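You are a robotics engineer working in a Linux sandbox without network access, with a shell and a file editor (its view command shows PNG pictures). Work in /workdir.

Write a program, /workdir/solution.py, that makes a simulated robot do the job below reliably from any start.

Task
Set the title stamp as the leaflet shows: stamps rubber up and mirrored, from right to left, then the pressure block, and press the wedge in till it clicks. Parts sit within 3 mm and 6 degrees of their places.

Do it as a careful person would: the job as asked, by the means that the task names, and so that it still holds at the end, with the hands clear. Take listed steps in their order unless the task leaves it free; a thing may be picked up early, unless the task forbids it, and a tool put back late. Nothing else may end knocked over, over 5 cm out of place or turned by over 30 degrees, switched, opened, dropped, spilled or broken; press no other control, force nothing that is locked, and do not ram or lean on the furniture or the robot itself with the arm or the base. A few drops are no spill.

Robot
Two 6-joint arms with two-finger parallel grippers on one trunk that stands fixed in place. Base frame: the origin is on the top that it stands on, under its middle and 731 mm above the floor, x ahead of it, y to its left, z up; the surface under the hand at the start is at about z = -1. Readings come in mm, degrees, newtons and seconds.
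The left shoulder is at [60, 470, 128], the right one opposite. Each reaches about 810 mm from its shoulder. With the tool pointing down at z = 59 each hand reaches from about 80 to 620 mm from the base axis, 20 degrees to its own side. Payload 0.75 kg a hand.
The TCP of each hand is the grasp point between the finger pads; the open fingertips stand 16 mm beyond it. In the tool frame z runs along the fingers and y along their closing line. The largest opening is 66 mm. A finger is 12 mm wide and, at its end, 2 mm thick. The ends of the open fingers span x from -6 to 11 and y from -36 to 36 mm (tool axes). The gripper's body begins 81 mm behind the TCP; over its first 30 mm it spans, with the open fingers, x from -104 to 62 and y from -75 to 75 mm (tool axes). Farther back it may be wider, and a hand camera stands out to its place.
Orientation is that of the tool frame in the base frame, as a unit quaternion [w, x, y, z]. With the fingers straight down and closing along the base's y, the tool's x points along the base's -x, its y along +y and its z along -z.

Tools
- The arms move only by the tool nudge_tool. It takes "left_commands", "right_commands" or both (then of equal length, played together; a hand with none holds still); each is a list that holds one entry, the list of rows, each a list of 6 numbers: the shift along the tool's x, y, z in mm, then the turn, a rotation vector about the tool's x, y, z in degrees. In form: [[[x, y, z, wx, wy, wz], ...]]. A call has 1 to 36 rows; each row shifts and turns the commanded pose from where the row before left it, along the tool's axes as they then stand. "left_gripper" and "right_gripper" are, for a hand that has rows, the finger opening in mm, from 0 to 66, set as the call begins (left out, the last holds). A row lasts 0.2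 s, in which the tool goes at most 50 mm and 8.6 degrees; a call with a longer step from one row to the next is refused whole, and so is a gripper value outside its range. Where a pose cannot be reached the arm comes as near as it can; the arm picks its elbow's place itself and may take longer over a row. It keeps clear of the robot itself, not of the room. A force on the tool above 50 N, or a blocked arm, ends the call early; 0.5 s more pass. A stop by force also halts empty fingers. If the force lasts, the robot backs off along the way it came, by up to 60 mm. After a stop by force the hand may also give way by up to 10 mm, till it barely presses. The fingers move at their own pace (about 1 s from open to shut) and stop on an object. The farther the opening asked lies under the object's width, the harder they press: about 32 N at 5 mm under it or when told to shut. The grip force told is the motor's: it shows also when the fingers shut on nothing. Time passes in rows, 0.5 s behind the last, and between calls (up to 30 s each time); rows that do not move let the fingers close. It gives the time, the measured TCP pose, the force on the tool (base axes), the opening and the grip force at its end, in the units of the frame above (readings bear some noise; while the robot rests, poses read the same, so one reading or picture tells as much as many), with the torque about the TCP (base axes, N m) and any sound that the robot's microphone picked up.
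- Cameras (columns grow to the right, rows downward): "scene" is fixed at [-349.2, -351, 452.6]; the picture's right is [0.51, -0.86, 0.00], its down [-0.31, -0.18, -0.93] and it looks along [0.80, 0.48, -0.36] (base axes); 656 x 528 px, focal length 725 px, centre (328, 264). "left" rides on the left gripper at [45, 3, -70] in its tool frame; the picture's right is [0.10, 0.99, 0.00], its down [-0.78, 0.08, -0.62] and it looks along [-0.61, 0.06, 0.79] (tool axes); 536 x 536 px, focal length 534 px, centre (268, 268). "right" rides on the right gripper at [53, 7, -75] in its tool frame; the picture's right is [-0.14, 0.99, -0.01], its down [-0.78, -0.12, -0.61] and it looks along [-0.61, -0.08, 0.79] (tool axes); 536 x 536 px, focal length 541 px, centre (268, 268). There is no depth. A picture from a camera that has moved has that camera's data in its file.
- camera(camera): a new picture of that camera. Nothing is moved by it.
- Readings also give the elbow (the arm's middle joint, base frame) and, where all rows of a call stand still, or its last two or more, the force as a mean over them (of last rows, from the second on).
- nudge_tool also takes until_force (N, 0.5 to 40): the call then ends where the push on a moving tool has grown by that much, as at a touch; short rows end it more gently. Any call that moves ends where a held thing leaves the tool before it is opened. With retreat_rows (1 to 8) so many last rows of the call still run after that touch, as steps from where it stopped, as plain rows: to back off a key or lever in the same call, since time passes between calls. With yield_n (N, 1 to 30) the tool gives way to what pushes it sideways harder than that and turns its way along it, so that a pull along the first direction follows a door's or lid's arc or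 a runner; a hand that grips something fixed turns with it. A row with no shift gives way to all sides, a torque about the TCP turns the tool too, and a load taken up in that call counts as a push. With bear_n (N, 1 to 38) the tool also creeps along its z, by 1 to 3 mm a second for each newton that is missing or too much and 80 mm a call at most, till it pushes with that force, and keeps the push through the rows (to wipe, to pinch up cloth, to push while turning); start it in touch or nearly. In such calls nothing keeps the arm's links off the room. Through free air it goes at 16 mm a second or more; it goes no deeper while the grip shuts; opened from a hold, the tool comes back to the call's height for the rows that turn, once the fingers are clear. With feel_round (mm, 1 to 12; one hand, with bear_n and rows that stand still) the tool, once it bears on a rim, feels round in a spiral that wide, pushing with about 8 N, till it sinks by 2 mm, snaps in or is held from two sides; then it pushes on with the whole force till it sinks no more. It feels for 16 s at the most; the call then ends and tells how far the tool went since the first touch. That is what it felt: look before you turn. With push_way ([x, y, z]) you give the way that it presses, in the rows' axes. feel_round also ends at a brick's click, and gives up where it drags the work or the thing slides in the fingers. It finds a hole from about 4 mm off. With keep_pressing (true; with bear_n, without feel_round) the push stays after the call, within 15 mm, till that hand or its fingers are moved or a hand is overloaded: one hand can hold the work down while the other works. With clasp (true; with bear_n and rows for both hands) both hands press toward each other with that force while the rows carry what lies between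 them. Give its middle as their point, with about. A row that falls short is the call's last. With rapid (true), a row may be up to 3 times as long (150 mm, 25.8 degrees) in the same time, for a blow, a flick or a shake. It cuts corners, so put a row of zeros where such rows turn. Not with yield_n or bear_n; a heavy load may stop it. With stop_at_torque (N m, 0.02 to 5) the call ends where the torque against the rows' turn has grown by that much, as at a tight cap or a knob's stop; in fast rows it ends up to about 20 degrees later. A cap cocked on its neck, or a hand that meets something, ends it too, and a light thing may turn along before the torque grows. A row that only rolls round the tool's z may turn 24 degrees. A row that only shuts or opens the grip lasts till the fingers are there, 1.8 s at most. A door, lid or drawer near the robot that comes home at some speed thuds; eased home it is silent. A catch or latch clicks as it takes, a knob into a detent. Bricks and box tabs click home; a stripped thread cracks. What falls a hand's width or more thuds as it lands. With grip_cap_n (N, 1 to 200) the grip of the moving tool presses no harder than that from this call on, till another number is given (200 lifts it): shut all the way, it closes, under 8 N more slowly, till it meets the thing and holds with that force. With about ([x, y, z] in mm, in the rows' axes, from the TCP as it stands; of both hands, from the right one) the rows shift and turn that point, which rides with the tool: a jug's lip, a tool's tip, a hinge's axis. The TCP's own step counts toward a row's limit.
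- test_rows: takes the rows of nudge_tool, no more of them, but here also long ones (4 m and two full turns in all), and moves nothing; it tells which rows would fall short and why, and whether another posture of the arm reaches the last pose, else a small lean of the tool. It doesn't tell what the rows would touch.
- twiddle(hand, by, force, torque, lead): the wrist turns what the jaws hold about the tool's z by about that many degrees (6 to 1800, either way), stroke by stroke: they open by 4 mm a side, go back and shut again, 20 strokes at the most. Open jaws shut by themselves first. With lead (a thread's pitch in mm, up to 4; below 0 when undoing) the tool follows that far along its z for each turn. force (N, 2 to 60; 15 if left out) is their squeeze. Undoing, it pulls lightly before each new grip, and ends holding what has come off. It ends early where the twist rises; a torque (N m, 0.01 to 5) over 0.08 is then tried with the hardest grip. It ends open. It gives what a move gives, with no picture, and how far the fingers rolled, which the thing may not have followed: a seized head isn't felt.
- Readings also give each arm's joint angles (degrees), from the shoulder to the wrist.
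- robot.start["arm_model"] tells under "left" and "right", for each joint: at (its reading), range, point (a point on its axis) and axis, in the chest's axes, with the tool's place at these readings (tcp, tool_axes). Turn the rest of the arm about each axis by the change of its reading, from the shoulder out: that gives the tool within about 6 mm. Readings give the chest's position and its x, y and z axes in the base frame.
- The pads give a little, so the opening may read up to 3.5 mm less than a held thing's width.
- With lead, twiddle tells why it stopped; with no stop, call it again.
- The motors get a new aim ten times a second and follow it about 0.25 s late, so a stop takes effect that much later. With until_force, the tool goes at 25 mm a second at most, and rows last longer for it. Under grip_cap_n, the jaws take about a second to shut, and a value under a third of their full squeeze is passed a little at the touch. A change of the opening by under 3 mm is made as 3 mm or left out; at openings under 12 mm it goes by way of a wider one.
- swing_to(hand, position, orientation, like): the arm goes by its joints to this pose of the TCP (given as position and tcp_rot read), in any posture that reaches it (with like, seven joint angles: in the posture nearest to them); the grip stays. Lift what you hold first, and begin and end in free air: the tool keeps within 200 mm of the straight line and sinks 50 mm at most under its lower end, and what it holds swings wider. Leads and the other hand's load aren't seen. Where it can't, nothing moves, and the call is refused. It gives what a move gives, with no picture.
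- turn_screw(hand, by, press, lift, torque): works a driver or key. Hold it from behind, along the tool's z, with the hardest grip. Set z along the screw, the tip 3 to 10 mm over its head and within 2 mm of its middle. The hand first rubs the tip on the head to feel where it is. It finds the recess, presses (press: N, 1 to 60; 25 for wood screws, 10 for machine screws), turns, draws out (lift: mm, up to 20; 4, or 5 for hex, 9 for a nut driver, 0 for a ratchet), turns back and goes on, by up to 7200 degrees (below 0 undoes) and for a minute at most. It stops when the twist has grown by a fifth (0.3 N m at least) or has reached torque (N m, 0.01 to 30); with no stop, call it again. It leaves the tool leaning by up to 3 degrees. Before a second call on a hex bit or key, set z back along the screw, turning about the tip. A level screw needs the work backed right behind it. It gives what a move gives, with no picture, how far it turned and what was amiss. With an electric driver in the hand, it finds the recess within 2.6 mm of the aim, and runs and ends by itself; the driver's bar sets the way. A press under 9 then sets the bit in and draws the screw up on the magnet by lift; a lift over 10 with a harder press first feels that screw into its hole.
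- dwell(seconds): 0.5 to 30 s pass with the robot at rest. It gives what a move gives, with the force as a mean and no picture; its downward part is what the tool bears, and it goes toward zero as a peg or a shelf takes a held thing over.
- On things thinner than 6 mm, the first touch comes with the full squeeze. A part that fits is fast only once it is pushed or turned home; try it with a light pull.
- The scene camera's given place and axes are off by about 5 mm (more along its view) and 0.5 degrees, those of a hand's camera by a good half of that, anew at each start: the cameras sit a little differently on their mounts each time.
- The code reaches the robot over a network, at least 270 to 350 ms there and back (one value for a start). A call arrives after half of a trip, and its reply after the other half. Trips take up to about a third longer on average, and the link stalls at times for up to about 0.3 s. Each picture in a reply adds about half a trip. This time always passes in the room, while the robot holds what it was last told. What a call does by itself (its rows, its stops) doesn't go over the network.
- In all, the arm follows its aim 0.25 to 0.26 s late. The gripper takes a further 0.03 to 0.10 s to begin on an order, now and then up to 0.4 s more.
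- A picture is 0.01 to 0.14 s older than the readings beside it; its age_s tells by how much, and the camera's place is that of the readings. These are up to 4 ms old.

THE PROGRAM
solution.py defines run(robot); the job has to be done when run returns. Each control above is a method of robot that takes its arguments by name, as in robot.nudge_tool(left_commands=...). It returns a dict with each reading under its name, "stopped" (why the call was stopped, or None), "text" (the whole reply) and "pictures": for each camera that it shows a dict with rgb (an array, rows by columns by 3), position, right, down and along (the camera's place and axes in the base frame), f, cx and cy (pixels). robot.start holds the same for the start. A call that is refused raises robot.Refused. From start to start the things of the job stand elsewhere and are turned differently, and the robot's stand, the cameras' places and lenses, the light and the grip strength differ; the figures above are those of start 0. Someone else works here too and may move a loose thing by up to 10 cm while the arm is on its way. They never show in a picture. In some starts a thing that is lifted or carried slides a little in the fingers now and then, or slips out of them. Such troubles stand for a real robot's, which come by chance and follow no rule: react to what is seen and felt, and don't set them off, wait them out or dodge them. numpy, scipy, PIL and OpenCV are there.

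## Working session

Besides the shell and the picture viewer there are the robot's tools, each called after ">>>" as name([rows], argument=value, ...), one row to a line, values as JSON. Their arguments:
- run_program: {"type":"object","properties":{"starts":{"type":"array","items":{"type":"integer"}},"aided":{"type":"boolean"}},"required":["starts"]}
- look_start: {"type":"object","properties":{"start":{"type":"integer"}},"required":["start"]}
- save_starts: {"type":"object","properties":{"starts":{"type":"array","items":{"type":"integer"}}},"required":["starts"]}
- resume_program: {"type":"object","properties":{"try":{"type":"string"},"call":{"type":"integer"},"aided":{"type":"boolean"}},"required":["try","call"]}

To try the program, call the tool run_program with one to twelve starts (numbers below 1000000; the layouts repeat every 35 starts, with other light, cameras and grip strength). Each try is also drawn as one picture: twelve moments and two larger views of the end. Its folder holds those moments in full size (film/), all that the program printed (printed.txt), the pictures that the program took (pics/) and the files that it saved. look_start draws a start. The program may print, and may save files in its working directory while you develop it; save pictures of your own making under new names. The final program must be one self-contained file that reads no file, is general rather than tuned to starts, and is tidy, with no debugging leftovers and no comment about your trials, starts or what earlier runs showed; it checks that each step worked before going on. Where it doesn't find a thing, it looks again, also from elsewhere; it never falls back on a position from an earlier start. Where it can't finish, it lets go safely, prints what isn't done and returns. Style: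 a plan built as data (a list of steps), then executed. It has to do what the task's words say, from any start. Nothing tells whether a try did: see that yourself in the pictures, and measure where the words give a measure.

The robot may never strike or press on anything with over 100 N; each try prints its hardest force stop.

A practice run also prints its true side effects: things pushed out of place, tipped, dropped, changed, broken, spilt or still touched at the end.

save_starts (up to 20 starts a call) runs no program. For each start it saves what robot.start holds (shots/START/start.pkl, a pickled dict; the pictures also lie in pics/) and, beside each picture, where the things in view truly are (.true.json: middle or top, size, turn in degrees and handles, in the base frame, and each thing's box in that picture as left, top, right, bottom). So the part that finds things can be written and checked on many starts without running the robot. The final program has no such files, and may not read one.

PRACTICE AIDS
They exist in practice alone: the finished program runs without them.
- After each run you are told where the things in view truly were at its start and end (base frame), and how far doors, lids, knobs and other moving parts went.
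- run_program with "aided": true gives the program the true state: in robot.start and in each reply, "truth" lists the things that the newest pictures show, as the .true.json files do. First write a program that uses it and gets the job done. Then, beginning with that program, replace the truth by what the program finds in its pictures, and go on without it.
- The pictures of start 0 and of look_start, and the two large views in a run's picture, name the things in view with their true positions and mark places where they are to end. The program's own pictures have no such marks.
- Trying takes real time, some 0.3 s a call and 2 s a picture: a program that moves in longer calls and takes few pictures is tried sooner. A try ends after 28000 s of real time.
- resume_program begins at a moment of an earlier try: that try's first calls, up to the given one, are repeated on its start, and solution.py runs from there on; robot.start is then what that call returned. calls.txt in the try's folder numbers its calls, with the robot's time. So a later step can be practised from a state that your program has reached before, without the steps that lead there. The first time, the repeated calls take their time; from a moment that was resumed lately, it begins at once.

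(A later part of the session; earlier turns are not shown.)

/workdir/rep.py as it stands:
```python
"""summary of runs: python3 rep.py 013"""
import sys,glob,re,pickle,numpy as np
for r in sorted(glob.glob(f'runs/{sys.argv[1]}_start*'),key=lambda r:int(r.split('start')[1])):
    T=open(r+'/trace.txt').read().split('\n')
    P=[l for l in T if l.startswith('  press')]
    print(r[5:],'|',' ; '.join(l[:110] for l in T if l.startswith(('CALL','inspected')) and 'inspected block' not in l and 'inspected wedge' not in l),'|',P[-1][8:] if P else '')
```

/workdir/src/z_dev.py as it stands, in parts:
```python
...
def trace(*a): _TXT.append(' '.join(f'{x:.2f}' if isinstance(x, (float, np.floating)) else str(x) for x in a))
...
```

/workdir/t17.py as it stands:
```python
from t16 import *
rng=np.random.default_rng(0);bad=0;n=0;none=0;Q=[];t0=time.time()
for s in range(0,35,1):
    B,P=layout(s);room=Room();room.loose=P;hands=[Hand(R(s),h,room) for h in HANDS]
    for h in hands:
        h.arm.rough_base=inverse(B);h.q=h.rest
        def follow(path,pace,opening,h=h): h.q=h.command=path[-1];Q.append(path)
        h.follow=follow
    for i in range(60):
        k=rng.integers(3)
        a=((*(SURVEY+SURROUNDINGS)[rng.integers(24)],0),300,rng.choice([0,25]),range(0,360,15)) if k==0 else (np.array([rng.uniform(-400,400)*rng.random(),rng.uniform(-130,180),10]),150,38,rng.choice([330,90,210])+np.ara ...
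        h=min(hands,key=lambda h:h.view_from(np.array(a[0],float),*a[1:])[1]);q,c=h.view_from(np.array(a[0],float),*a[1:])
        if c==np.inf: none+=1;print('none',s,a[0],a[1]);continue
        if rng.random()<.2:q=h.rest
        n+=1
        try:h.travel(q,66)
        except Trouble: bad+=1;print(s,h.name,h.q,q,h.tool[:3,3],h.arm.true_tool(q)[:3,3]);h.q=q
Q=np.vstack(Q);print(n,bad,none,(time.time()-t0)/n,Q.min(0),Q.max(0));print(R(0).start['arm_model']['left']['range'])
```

```bash
cd /workdir
for s in 3 5 8 14; do grep -B4 "does not sit" runs/013_start$s/trace.txt | cut -c1-150; done; grep -m1 -A75 "^T " runs/013_start6/trace.txt | grep -v "refit.*glyph 0.[6-9]" | head -32| cut -c1-150; grep -h "^leaflet" runs/013*/trace.txt | cut -c1-100
```

```text
  rim [ 0.16 -0.27 16.36  0.09 -0.01 -0.1 ]
  in [ 0.49  0.3   0.6   0.04  0.09 -0.03] [1.2, -0.8, 1.7]
  slid [ 1.19  1.3   0.    0.03  0.09 -0.12] [-3.0, 6.4, 0.8]
    refit 304 E [ 2.12  0.1   1.25 -0.72 -7.62 -0.2 ] 0.47 0.62 seen 0.64 paint 0.78 glyph 0.78
!! E: it does not sit right
  rim [-0.49  0.13 15.73 -0.13  0.04 -0.21]
  in [-1.02  0.    1.16  0.09  0.28  0.25] [0.7, 1.2, 2.5]
  slid [ 1.33 -0.    0.24  0.3   0.17  0.29] [2.9, 7.5, -0.7]
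    refit 143 T [ 0.82 -0.02 -0.38 -0.1  -6.07  0.46] 0.70 0.81 seen 0.61 paint 0.84 glyph 0.86
!! T: it does not sit right
  rim [-0.32 -0.52 15.68  0.02  0.15 -0.07]
  in [-0.19  0.14  1.13  0.12 -0.25 -0.2 ] [0.6, -0.6, 2.6]
  slid [ 0.35  0.31  0.51  0.25  0.06 -0.12] [-3.6, 5.2, -0.4]
    refit 258 F [ 1.65  0.06  0.85 -0.39 -6.77 -0.1 ] 0.46 0.62 seen 0.61 paint 0.83 glyph 0.86
!! F: it does not sit right
--
  rim [ 0.97  1.33 16.69  0.23 -0.03 -0.01]
  in [ 1.68 -0.15  0.46 -0.04  0.    0.11] [1.7, -1.4, 2.0]
  slid [ 0.86  0.55  0.42 -0.14  0.23  0.27] [-4.9, 5.0, 2.0]
    refit 348 E [ 1.79  0.07  1.22 -0.58 -7.17 -0.18] 0.47 0.56 seen 0.64 paint 0.85 glyph 0.82
!! E: it does not sit right
  rim [-0.35  0.53 15.23  0.14 -0.01 -0.22]
  in [ 0.68 -0.51  1.76  0.19 -0.12  0.01] [0.4, -1.7, 1.6]
  slid [0.63 0.16 0.22 0.02 0.21 0.07] [-3.6, 6.3, 1.5]
    refit 378 E [-0.12  0.05 -0.01 -0.61  5.7   0.19] 0.60 0.68 seen 0.70 paint 0.92 glyph 0.80
!! E: it does not sit right
T [327.57  38.37  14.5 ] right [48.5  0.  24.5] [-0. -0. -1.] [-0.  0. -1.] [ 1. -0. -0.]
  rim [ 0.54  0.43 15.39 -0.1  -0.17 -0.13]
  in [ 0.29  0.45  1.38  0.1   0.3  -0.03] [0.0, 0.7, 2.3]
  slid [1.34 0.24 0.35 0.2  0.38 0.11] [4.3, 8.2, -0.7]
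!! T: it does not sit right
T [49.41  0.   24.61] right [48.5  0.  24.5] [ 0.15 -0.   -0.99] [-0.  0. -1.] [ 1. -0. -0.]
  rim [-0.69  0.11 17.08  0.18  0.11 -0.09]
  in [ 0.28  0.2   2.07 -0.05  0.37 -0.09] [0.4, 1.3, 3.1]
  slid [ 1.22 -0.34  1.24  0.04  0.44 -0.02] [2.7, 6.9, -1.3]
!! T: it does not sit right
T [48.88  0.08 22.7 ] right [48.5  0.  24.5] [ 0.1  -0.01 -0.99] [-0.  0. -1.] [ 1. -0. -0.]
!! T: it is no longer where it was
T [49.65  0.84 14.5 ] right [48.5  0.  24.5] [-0.  0. -1.] [-0.  0. -1.] [ 1. -0. -0.]
    refit 176 T [  5.17   0.13  -2.9    0.11 -17.32   0.23] 0.39 0.65 seen 0.90 paint 0.50 glyph 0.00
    refit 178 T [ 0.05  0.18 -0.12  0.64 -0.17  0.26] 0.48 0.59 seen 0.78 paint 0.50 glyph 0.00
!! T: the right hand is held up on its way down
    refit 183 T [-0.   -0.44  0.01  0.03  0.07 -0.25] 0.42 0.65 seen 0.90 paint 0.50 glyph 0.00
!! T: the right hand is held up on its way down
    refit 193 T [ 0.01 -0.    0.02 -0.    0.01  0.  ] 0.84 0.84 seen 0.79 paint 0.50 glyph 0.56
!! T: a place is beyond the right arm's reach
T [ 34.93 -91.34  14.5 ] right [48.5  0.  24.5] [-0.  0. -1.] [-0.  0. -1.] [ 1. -0. -0.]
  rim [-0.5  -0.07 15.8   0.03  0.14 -0.15]
  in [-0.2  -0.35  0.48  0.11  0.05 -0.2 ] [1.4, 0.9, 1.9]
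  slid [ 1.03 -0.5   0.45  0.13  0.22 -0.22] [4.3, 9.1, -0.4]
!! T: it does not sit right
T [49.12  0.08 22.78] right [48.5  0.  24.5] [ 0.1  -0.01 -1.  ] [-0.  0. -1.] [ 1. -0. -0.]
  rim [-0.05 -0.41 16.27 -0.04 -0.29  0.17]
  in [-0.2  -0.18  0.97 -0.27 -0.21  0.03] [0.3, 1.2, 2.0]
  slid [ 1.62 -0.58  0.84 -0.08  0.27  0.17] [4.6, 9.8, -1.1]
H [-299.67   52.49   14.5 ] left [30.5  0.  24.5] [ 0.  0. -1.] [ 0. -0. -1.] [-1.  0. -0.]
    refit 258 H [ 0.05  0.37 -0.32 -1.84  0.39 -0.12] 0.70 0.77 seen 0.76 paint 0.80 glyph 0.53
  rim [-0.02  0.29 15.87  0.09  0.1  -0.17]
leaflet [[192.8  42.4]] [0.95 0.95 0.95 0.95 0.93 0.94 0.68 0.73 0.71 0.39 0.44] [0.37 0.55 0.18 0.3
leaflet [[192.4  42.4]] [0.96 0.95 0.94 0.94 0.94 0.96 0.93 0.93 0.92 0.7  0.73] [0.32 0.51 0.19 0.3
leaflet [[194.8  41.2]] [0.95 0.94 0.95 0.96 0.95 0.97 0.94 0.94 0.96 0.95 0.92] [0.29 0.51 0.19 0.3
leaflet [[190.4 101.6]] [0.38 0.4  0.4  0.39 0.41 0.49 0.45 0.39 0.35 0.29 0.49] [0.02 0.06 0.09 0.0
leaflet [[182.   42.8]] [0.42 0.54 0.4  0.41 0.33 0.51 0.58 0.43 0.54 0.53 0.94] [0.08 0.02 0.01 0.0
leaflet [[184.   42.8]] [0.36 0.56 0.35 0.59 0.3  0.68 0.56 0.86 0.97 0.95 0.95] [0.02 0.04 0.02 0.0
leaflet [[186.4  42.4]] [0.95 0.94 0.96 0.96 0.95 0.97 0.94 0.94 0.97 0.97 0.92] [0.33 0.52 0.17 0.3
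leaflet [[194.8  41.2]] [0.94 0.93 0.95 0.94 0.93 0.95 0.92 0.89 0.88 0.59 0.72] [0.37 0.52 0.17 0.3
leaflet [[195.2  41.2]] [0.92 0.93 0.93 0.96 0.94 0.95 0.94 0.94 0.95 0.92 0.91] [0.28 0.5  0.2  0.3
leaflet [[199.2  46.8]] [0.91 0.95 0.94 0.95 0.93 0.96 0.96 0.93 0.96 0.93 0.89] [0.28 0.54 0.14 0.2
```

```bash
cd /workdir && cat build.sh && wc -l src/* && cat src/a_head.py src/b_const.py src/c_view.py src/d_edges.py
```

```text
#!/bin/bash
# usage: build.sh [experiment file]  -> dev build;  build.sh final -> clean build
cd /workdir
if [ "$1" = final ]; then python3 final.py; else cat src/[a-y]_*.py $1 src/z_dev.py > solution.py; fi
python3 -c "import solution" && wc -l solution.py
   65 src/a_head.py
   12 src/b_const.py
  198 src/c_view.py
  117 src/d_edges.py
  154 src/e_parts.py
  179 src/f_find.py
  132 src/g_arm.py
   64 src/h_room.py
  214 src/i_hand.py
   80 src/j_plan.py
  104 src/k_scout.py
  204 src/l_job.py
   36 src/z_dev.py
 1559 total
import itertools
from dataclasses import dataclass
from functools import cached_property, lru_cache

import cv2
import numpy as np
from scipy.optimize import least_squares
from scipy.spatial.transform import Rotation

HANDS = ("left", "right")

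# ------------------------------------------------------------------ rigid poses (4 x 4, mm, degrees)


def pose(rotation=None, position=(0, 0, 0)):
    out = np.eye(4)
    if rotation is not None:
        out[:3, :3] = rotation
    out[:3, 3] = position
    return out


def shift(x=0.0, y=0.0, z=0.0):
    return pose(None, (x, y, z))


def turn(x=0.0, y=0.0, z=0.0):
    """The pose that turns by this rotation vector."""
    return pose(cv2.Rodrigues(np.radians([float(x), float(y), float(z)]))[0])


def inverse(T):
    return pose(T[:3, :3].T, -T[:3, :3].T @ T[:3, 3])


def apply(T, points):
    return np.asarray(points, float) @ T[:3, :3].T + T[:3, 3]


def turn_of(T):
    return Rotation.from_matrix(T[:3, :3]).as_rotvec(degrees=True)


def norm(v):
    return float(np.linalg.norm(v))


def apart(A, B):
    """Distance and angle between two poses."""
    return norm(A[:3, 3] - B[:3, 3]), norm(turn_of(inverse(A) @ B))


def blend(A, B, share):
    rotation = A @ turn(*share * turn_of(inverse(A) @ B))
    return pose(rotation[:3, :3], A[:3, 3] + share * (B[:3, 3] - A[:3, 3]))


def moved(T, step):
    """T shifted by step[:3] and turned about its own origin by step[3:], in the outer axes."""
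    return pose((turn(*step[3:]) @ T)[:3, :3], T[:3, 3] + step[:3])


def step_between(A, B):
    return np.r_[B[:3, 3] - A[:3, 3], turn_of(B @ inverse(A))]

# ------------------------------------------------------------------ the things of the job
# The board's frame: origin on the board under the holder's middle, x along the holder to the right, z up.

GRID = 25.0
BOARD_MIDDLE = np.array([0.0, 30.0])
BOARD_HALF = np.array([390.0, 155.0])

TABLE_LEVEL = -18.0
HOLDER_HALF, HOLDER_TOP = np.array([119.5, 17.4]), 22.0
CHANNEL_HALF, CHANNEL_FLOOR = np.array([111.5, 9.35]), 10.0
FENCE_HALF = np.array([129.0, 27.0, 9.0])

# ------------------------------------------------------------------ pictures


def sample(image, pixels):
    """The image at these (column, row) places, interpolated."""
    flat = np.ascontiguousarray(pixels, np.float32).reshape(-1, 2)
    padded = np.pad(flat, ((0, 1024 - len(flat) % 1024), (0, 0))).reshape(-1, 1024, 2)
    values = cv2.remap(image, padded, None, cv2.INTER_LINEAR, borderMode=cv2.BORDER_CONSTANT)
    return values.reshape(-1, *image.shape[2:])[:len(flat)].reshape(*pixels.shape[:-1], *image.shape[2:])


def blur(image, sigma):
    return cv2.GaussianBlur(image, (0, 0), sigma)


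def grown(mask, size):
    return cv2.dilate(mask.astype(np.uint8), np.ones((size, size), np.uint8)) > 0


def camera_pose(picture):
    axes = np.array([picture["right"], picture["down"], picture["along"]]).T
    return pose(Rotation.from_matrix(axes).as_matrix(), picture["position"])


class View:
    """A picture with its camera's pose (eye) in the board's frame."""

    def __init__(self, picture, eye):
        self.rgb = picture["rgb"].astype(np.float32)
        self.light = self.rgb.mean(axis=2)
        self.focal = picture["f"]
        self.centre = np.array([picture["cx"], picture["cy"]]) - 0.5
        self.eye = eye
        self.clear = np.pad(np.ones(np.array(self.rgb.shape[:2]) - 6, np.float32), 3)
        self.grey = np.median(self.rgb.reshape(-1, 3), axis=0)
        self.on_grid = False

    def project(self, points):
        local = (np.asarray(points, float) - self.eye[:3, 3]) @ self.eye[:3, :3]
        return self.centre + self.focal * local[..., :2] / np.maximum(local[..., 2:], 1.0)

    def rays(self, pixels):
        flat = (pixels - self.centre) / self.focal
        return np.concatenate([flat, np.ones_like(flat[..., :1])], axis=-1)

    def on_plane(self, pixels, height=0.0):
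        return meet_plane(self.eye, self.rays(pixels), height)

    def all_pixels(self):
        return np.stack(np.meshgrid(np.arange(self.rgb.shape[1]), np.arange(self.rgb.shape[0])), axis=-1)

    def shows(self, points):
        return sample(self.clear, self.project(points)) > 0.99

    def hide(self, points, margin):
        """Leaves out the pixels within the outline of these points and so many more round it."""
        outline = cv2.convexHull(np.int32(np.clip(self.project(points), -9000, 9000)))
        cv2.fillConvexPoly(self.clear, outline, 0)
        cv2.polylines(self.clear, [outline], True, 0, 2 * margin)

    def covers(self, T, half):
        """Mask of the pixels that look at this box."""
        height, width = self.clear.shape
        far = apply(self.eye, 2000 * self.rays(self.all_pixels()[::2, ::2]))
        return cv2.resize(np.uint8(behind_box(self.eye[:3, 3], far, T, half)), (width, height)) > 0

    @cached_property
    def tints(self):
        return self.tint(blur(self.rgb, 1.2))

    def tint(self, colours):
        """Log colour against the board's grey: lightness, red - green, yellow - blue."""
        logs = np.log((colours + 4.0) / (self.grey + 4.0))
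        return logs @ np.array([[1 / 3, 1, 0.5], [1 / 3, -1, 0.5], [1 / 3, 0, -1]], np.float32)


def behind_box(eye, points, T, half):
    """Whether the box stands between the eye and each point."""
    start = apply(inverse(T), eye)
    way = apply(inverse(T), points) - start + 1e-9
    first, second = (-half - start) / way, (half - start) / way
    enter, leave = np.minimum(first, second).max(axis=-1), np.maximum(first, second).min(axis=-1)
    return (enter < leave) & (leave > 0) & (enter < 1)


def meet_plane(eye, rays, height=0.0):
    way = rays @ eye[:3, :3].T
    return eye[:2, 3] + way[..., :2] * (height - eye[2, 3]) / np.minimum(way[..., 2:], -1e-3)


# ------------------------------------------------------------------ the camera's pose, from the board's grid


def bare_board(view, margin):
    """Mask of the board's free surface; also sets the view's reference grey."""
    places = view.on_plane(view.all_pixels())
    inside = np.all(np.abs(places - BOARD_MIDDLE) < BOARD_HALF - margin, axis=-1) & (view.clear > 0)
    if inside.sum() < 3000:
        return None
    smooth = blur(view.rgb, 2.0)
    some = smooth[inside][::23]
    view.grey = np.median(some, axis=0)
    tints = view.tint(some)
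    warmth = tints[:, 1] + tints[:, 2]
    view.grey = np.median(some[np.abs(warmth - np.percentile(warmth, 25)) < 0.06], axis=0)
    tints = view.tint(smooth)
    return inside & (np.hypot(tints[..., 1], tints[..., 2]) < 0.09) & (np.abs(tints[..., 0]) < 0.6)


def grid_marks(view, margin):
    """Rays to the faint dark lines of the board: (rays, which board axis each one fixes, weight)."""
    bare = bare_board(view, margin)
    if bare is None:
        return None
    light = np.log(view.light + 5)
    ridge = blur(light, 3.0) - blur(light, 0.7)
    bare = ~grown(~bare, 7) & ~grown(np.abs(blur(ridge, 1.0)) > 0.045, 11)
    places = view.on_plane(view.all_pixels()[bare][::11])
    places = places[np.linalg.norm(places - view.eye[:2, 3], axis=1) < 1.9 * view.eye[2, 3] + 60]
    if len(places) < 200:
        return None
    cell = np.clip(np.median(np.hypot(np.linalg.norm(places - view.eye[:2, 3], axis=1), view.eye[2, 3]))
                   / view.focal, 0.3, 0.7)
    spans = [np.arange(low, high, cell) for low, high in zip(places.min(0) - 5, places.max(0) + 5)]
    pixels = view.project(np.stack(np.meshgrid(*spans, [0.0], indexing="ij"), axis=-1)[:, :, 0])
    valid = sample(bare.astype(np.float32), pixels)
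    flat = sample(ridge * bare, pixels)
    rays, axes, weights = [], [], []
    length = 32
    for axis in (0, 1):
        lines, seen, where = (np.swapaxes(a, 0, axis) for a in (flat, valid, pixels))
        lines = cv2.GaussianBlur(cv2.blur(np.ascontiguousarray(lines), (length, 1)), (1, 7), 0.9)
        seen = cv2.blur(np.ascontiguousarray(seen), (length, 7))
        lines, seen, where = (a[:, length // 2::length // 2] for a in (lines, seen, where))
        before, after = np.roll(lines, 1, 0), np.roll(lines, -1, 0)
        depth = lines - np.maximum(np.roll(lines, 4, 0), np.roll(lines, -4, 0))
        if (seen > 0.7).sum() < 100:
            return None
        noise = 1.5 * np.median(np.abs(lines[seen > 0.7])) + 1e-5
        peak = (seen > 0.7) & (lines > before) & (lines >= after) & (depth > 2.2 * noise) & (lines > 1.8 * noise)
        part = 0.5 * (after - before)[peak] / (2 * lines - before - after)[peak]
        spots = where[peak] + part[:, None] * (np.roll(where, -1, 0) - where)[peak]
        rays.append(view.rays(spots))
        axes.append(np.full(len(spots), axis))
        weights.append(np.minimum(depth[peak] / noise - 1.7, 3.0) / 3.0)
    return np.vstack(rays), np.concatenate(axes), np.concatenate(weights)


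def settle_on_grid(eye, prior, spread, marks, widths):
    """Least squares of the marks against the nearest grid lines: (pose, support, covariance)."""
    rays, axes, weights = marks
    rows = np.arange(len(axes))
    for width in widths:
        places = meet_plane(eye, rays)
        miss = (places - BOARD_MIDDLE + GRID / 2)[rows, axes] % GRID - GRID / 2
        reach = np.c_[places, np.zeros(len(rows))] - eye[:3, 3]
        slope = np.eye(3)[axes]
        slope[:, 2] = -reach[rows, axes] / reach[:, 2]
        jacobian = np.c_[slope, np.radians(np.cross(reach, slope))]
        trust = weights * np.exp(-0.5 * (miss / width) ** 2)
        weighted = jacobian.T * trust / width ** 2
        normal = weighted @ jacobian + np.diag(spread ** -2.0)
        eye = moved(eye, np.linalg.solve(normal, step_between(eye, prior) / spread ** 2 - weighted @ miss))
    chance = 2.5 * widths[-1] / GRID
    support = [(trust - chance * weights)[axes == axis].sum() for axis in (0, 1)]
    return eye, np.array(support), np.linalg.inv(normal)


def fit_grid(view, millimetres, degrees, yaw=None, margin=6):
    """Corrects view.eye, good to about so much, by the grid. Gives the covariance, or None without a grid."""
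    marks = grid_marks(view, margin)
    if marks is None or min(np.bincount(marks[1], minlength=2)) < 8:
        return None
    rays, axes, weights = marks
    prior, yaw = view.eye, yaw or degrees

    def steps(limit, step):
        return np.arange(-round(limit / step), round(limit / step) + 1) * step

    guesses = []
    lifts = steps(millimetres, 0.03 * prior[2, 3] if prior[2, 3] < 200 else 6.0)
    for angles in itertools.product(steps(degrees, 2.0), steps(degrees, 2.0), steps(yaw, 2.0)):
        offsets = (meet_plane(moved(prior, np.r_[0, 0, 0, angles]), rays) - prior[:2, 3])[np.arange(len(axes)), axes]
        places = np.outer(1 + lifts / prior[2, 3], offsets) + (prior[:2, 3] - BOARD_MIDDLE)[axes]
        waves = np.exp(2j * np.pi * places / GRID) @ (weights[:, None] * np.eye(2)[axes])
        for lift, wave in zip(lifts, waves):
            guesses.append((np.abs(wave).sum(), np.r_[-np.angle(wave) * GRID / (2 * np.pi), lift, angles]))
    guesses.sort(key=lambda guess: -guess[0])
    spread = np.array([millimetres] * 3 + [degrees, degrees, yaw], float)
    fits = [settle_on_grid(moved(prior, step), prior, spread, marks, (3, 2, 2, 1.4, 1.4, 1, 0.7, 0.7, 0.5, 0.5))
            for step in [np.zeros(6)] + [guess[1] for guess in guesses[:14]]]
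    eye, support, covariance = max(
        fits, key=lambda fit: fit[1].sum() - np.sum((step_between(prior, fit[0]) / spread) ** 2))
    if support.min() < 4 or support.sum() < max(14, 0.3 * weights.sum()):
        return None
    view.eye, view.on_grid = eye, True
    return covariance

# ------------------------------------------------------------------ fitting a thing's edges to pictures

# An edge's weight by which of its two faces the camera sees: neither, the first, the second, both.
CREASE, RIM, FIRST_FACE = (0, 1, 1, 0.3), (0, 1, 1, 0), (0, 1, 0, 1)
UP = np.array([0.0, 0.0, 1.0])
ALONG_EDGE = np.linspace(0.1, 0.9, 7)[:, None]


class Wire:
    """Short straight edges, each with the normals of the two faces that meet there."""

    def __init__(self, edges, piece=10.0):
        rows = []
        for start, end, first, second, weights in edges:
            stops = np.linspace(start, end, int(np.ceil(norm(np.subtract(end, start)) / piece)) + 1)
            rows += [((a, b), (first, second), np.multiply(weights, norm(b - a))) for a, b in zip(stops, stops[1:])]
        self.ends, self.normals, self.weights = (np.array(column, float) for column in zip(*rows))

    def probes(self, view, poses, along=ALONG_EDGE, hidden=None):
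        """For each pose and edge: pixels along it, its normal in the picture, its weight, and if it is in sight."""
        local = self.ends[:, :1] + along * (self.ends[:, 1:] - self.ends[:, :1])
        points = local @ poses[:, None, :3, :3].swapaxes(-1, -2) + poses[:, None, None, :3, 3]
        eyes = np.einsum("pi,pij->pj", view.eye[:3, 3] - poses[:, :3, 3], poses[:, :3, :3])
        facing = np.einsum("pei,efi->pef", eyes[:, None] - self.ends[:, 0], self.normals) > 0
        weights = self.weights[np.arange(len(local)), facing @ [1, 2]]
        pixels = view.project(points)
        across = (pixels[:, :, -1] - pixels[:, :, 0])[..., ::-1] * [1, -1]
        across /= np.linalg.norm(across, axis=-1, keepdims=True) + 1e-9
        seen = sample(view.clear, pixels) > 0.99
        if hidden is not None:
            seen &= ~hidden(view.eye[:3, 3], points)
        return pixels, across, weights, seen


def rectangle(half_x, half_y, z):
    return np.array([[half_x, -half_y, z], [half_x, half_y, z], [-half_x, half_y, z], [-half_x, -half_y, z]], float)


SIDES = np.array([[1.0, 0, 0], [0, 1, 0], [-1, 0, 0], [0, -1, 0]])


def ring_edges(corners, cap, weights):
    return [(corners[i], corners[(i + 1) % 4], SIDES[i], cap, weights) for i in range(4)]


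def post_edges(lower, upper):
    faces = [np.cross(lower[(i + 1) % 4] - lower[i], upper[i] - lower[i]) for i in range(4)]
    return [(lower[i], upper[i], faces[i - 1], faces[i], CREASE) for i in range(4)]


def solid_edges(*levels):
    """Edges of a solid given by its rectangular sections from the foot up."""
    edges = ring_edges(levels[0], -UP, CREASE) + ring_edges(levels[-1], UP, CREASE)
    return edges + [edge for pair in zip(levels, levels[1:]) for edge in post_edges(*pair)]


def contrast_image(view, sigma):
    """The picture as lightness and two stressed colour differences, so that shadows count for less."""
    mix = np.array([[1 / 3, 1.3, 0.65], [1 / 3, -1.3, 0.65], [1 / 3, 0, -1.3]], np.float32)
    return blur((view.rgb / view.grey.astype(np.float32)) @ mix, sigma)


def edge_scores(view, wire, poses, width, hidden=None):
    """How well the wire at each pose lies on edges of the picture (0 to 1), and the share of it in sight."""
    image = contrast_image(view, 0.6 * width)
    scores, shares = [], []
    for some in np.array_split(poses, len(poses) // 1500 + 1):
        pixels, across, weights, seen = wire.probes(view, some, ALONG_EDGE[::3 if len(poses) > 99 else 1], hidden)
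        reach = width * across[:, :, None]
        step = (sample(image, pixels + reach) - sample(image, pixels - reach)) * seen[..., None]
        step = np.linalg.norm(step.sum(axis=2), axis=-1) / np.maximum(seen.sum(axis=2), 1)
        shown, whole = weights * seen.mean(axis=2), weights.sum(axis=1)
        scores.append((shown * step / (step + 0.15)).sum(axis=1) / (0.75 * shown.sum(axis=1) + 0.25 * whole))
        shares.append(shown.sum(axis=1) / whole)
    return np.concatenate(scores), np.concatenate(shares)


def edge_offsets(view, image, wire, T, reach, hidden):
    """Where the picture's edges lie beside the wire's: (edge middles, normals, offsets in pixels, weights)."""
    pixels, across, weights, seen = (a[0] for a in wire.probes(view, T[None], hidden=hidden))
    offsets = np.arange(-np.ceil(reach) - 1.5, np.ceil(reach) + 2, 0.5)
    profile = sample(image, pixels[:, :, None] + offsets[:, None] * across[:, None, None])
    profile = (profile * seen[..., None, None]).sum(axis=1) / np.maximum(seen.sum(axis=1), 1)[:, None, None]
    slope, offsets = np.linalg.norm(profile[:, 4:] - profile[:, :-4], axis=-1), offsets[3:-3]
    before, here, after = slope[:, :-2], slope[:, 1:-1], slope[:, 2:]
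    peaks = here * ((here > before) & (here >= after))
    best = np.arange(len(here)), np.argmax(np.sqrt(peaks) * np.exp(-(offsets / reach) ** 2), axis=1)
    found = offsets[best[1]] + 0.25 * (after - before)[best] / np.maximum((2 * here - before - after)[best], 1e-4)
    strength = peaks[best] ** 2 / (peaks[best] ** 2 + 0.06 ** 2)
    return across, np.where(strength > 0, found, 0.0), weights * seen.mean(axis=1) ** 2, strength


FLAT = np.eye(6)[[0, 1, 5]] * [[5], [5], [10]]


def fit_wire(views, wire, T, freedom=FLAT, reaches=(2.0, 1.4, 1.0, 0.7, 0.7), hidden=None):
    """Moves pose T along the rows of freedom (each a likely step) onto the edges: (pose, share that fits)."""
    images = [contrast_image(view, 0.7) for view in views]
    middles = wire.ends.mean(axis=1)
    start, amounts, share = T, np.zeros(len(freedom)), 0.0
    for reach in reaches:
        normal, pull = np.eye(len(freedom)), -amounts
        fitting = shown = 0.0
        for view, image in zip(views, images):
            pixels = max(reach * view.focal / norm(T[:3, 3] - view.eye[:3, 3]), 1.8)
            across, offsets, weights, strength = edge_offsets(view, image, wire, T, pixels, hidden)
            here = view.project(apply(T, middles))
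            jacobian = np.array([((view.project(apply(moved(T, 0.01 * way), middles)) - here) * across).sum(axis=1)
                                 for way in freedom]) / 0.01
            trust = weights * strength / (1 + (offsets / (0.5 * pixels)) ** 4)
            normal += (jacobian * trust / 8) @ jacobian.T
            pull = pull + jacobian @ (trust * offsets / 8)
            fitting, shown = fitting + trust.sum(), shown + weights.sum()
        amounts = amounts + np.linalg.solve(normal, pull)
        T, share = moved(start, amounts @ freedom), fitting / max(shown, 1.0)
    return T, share
```

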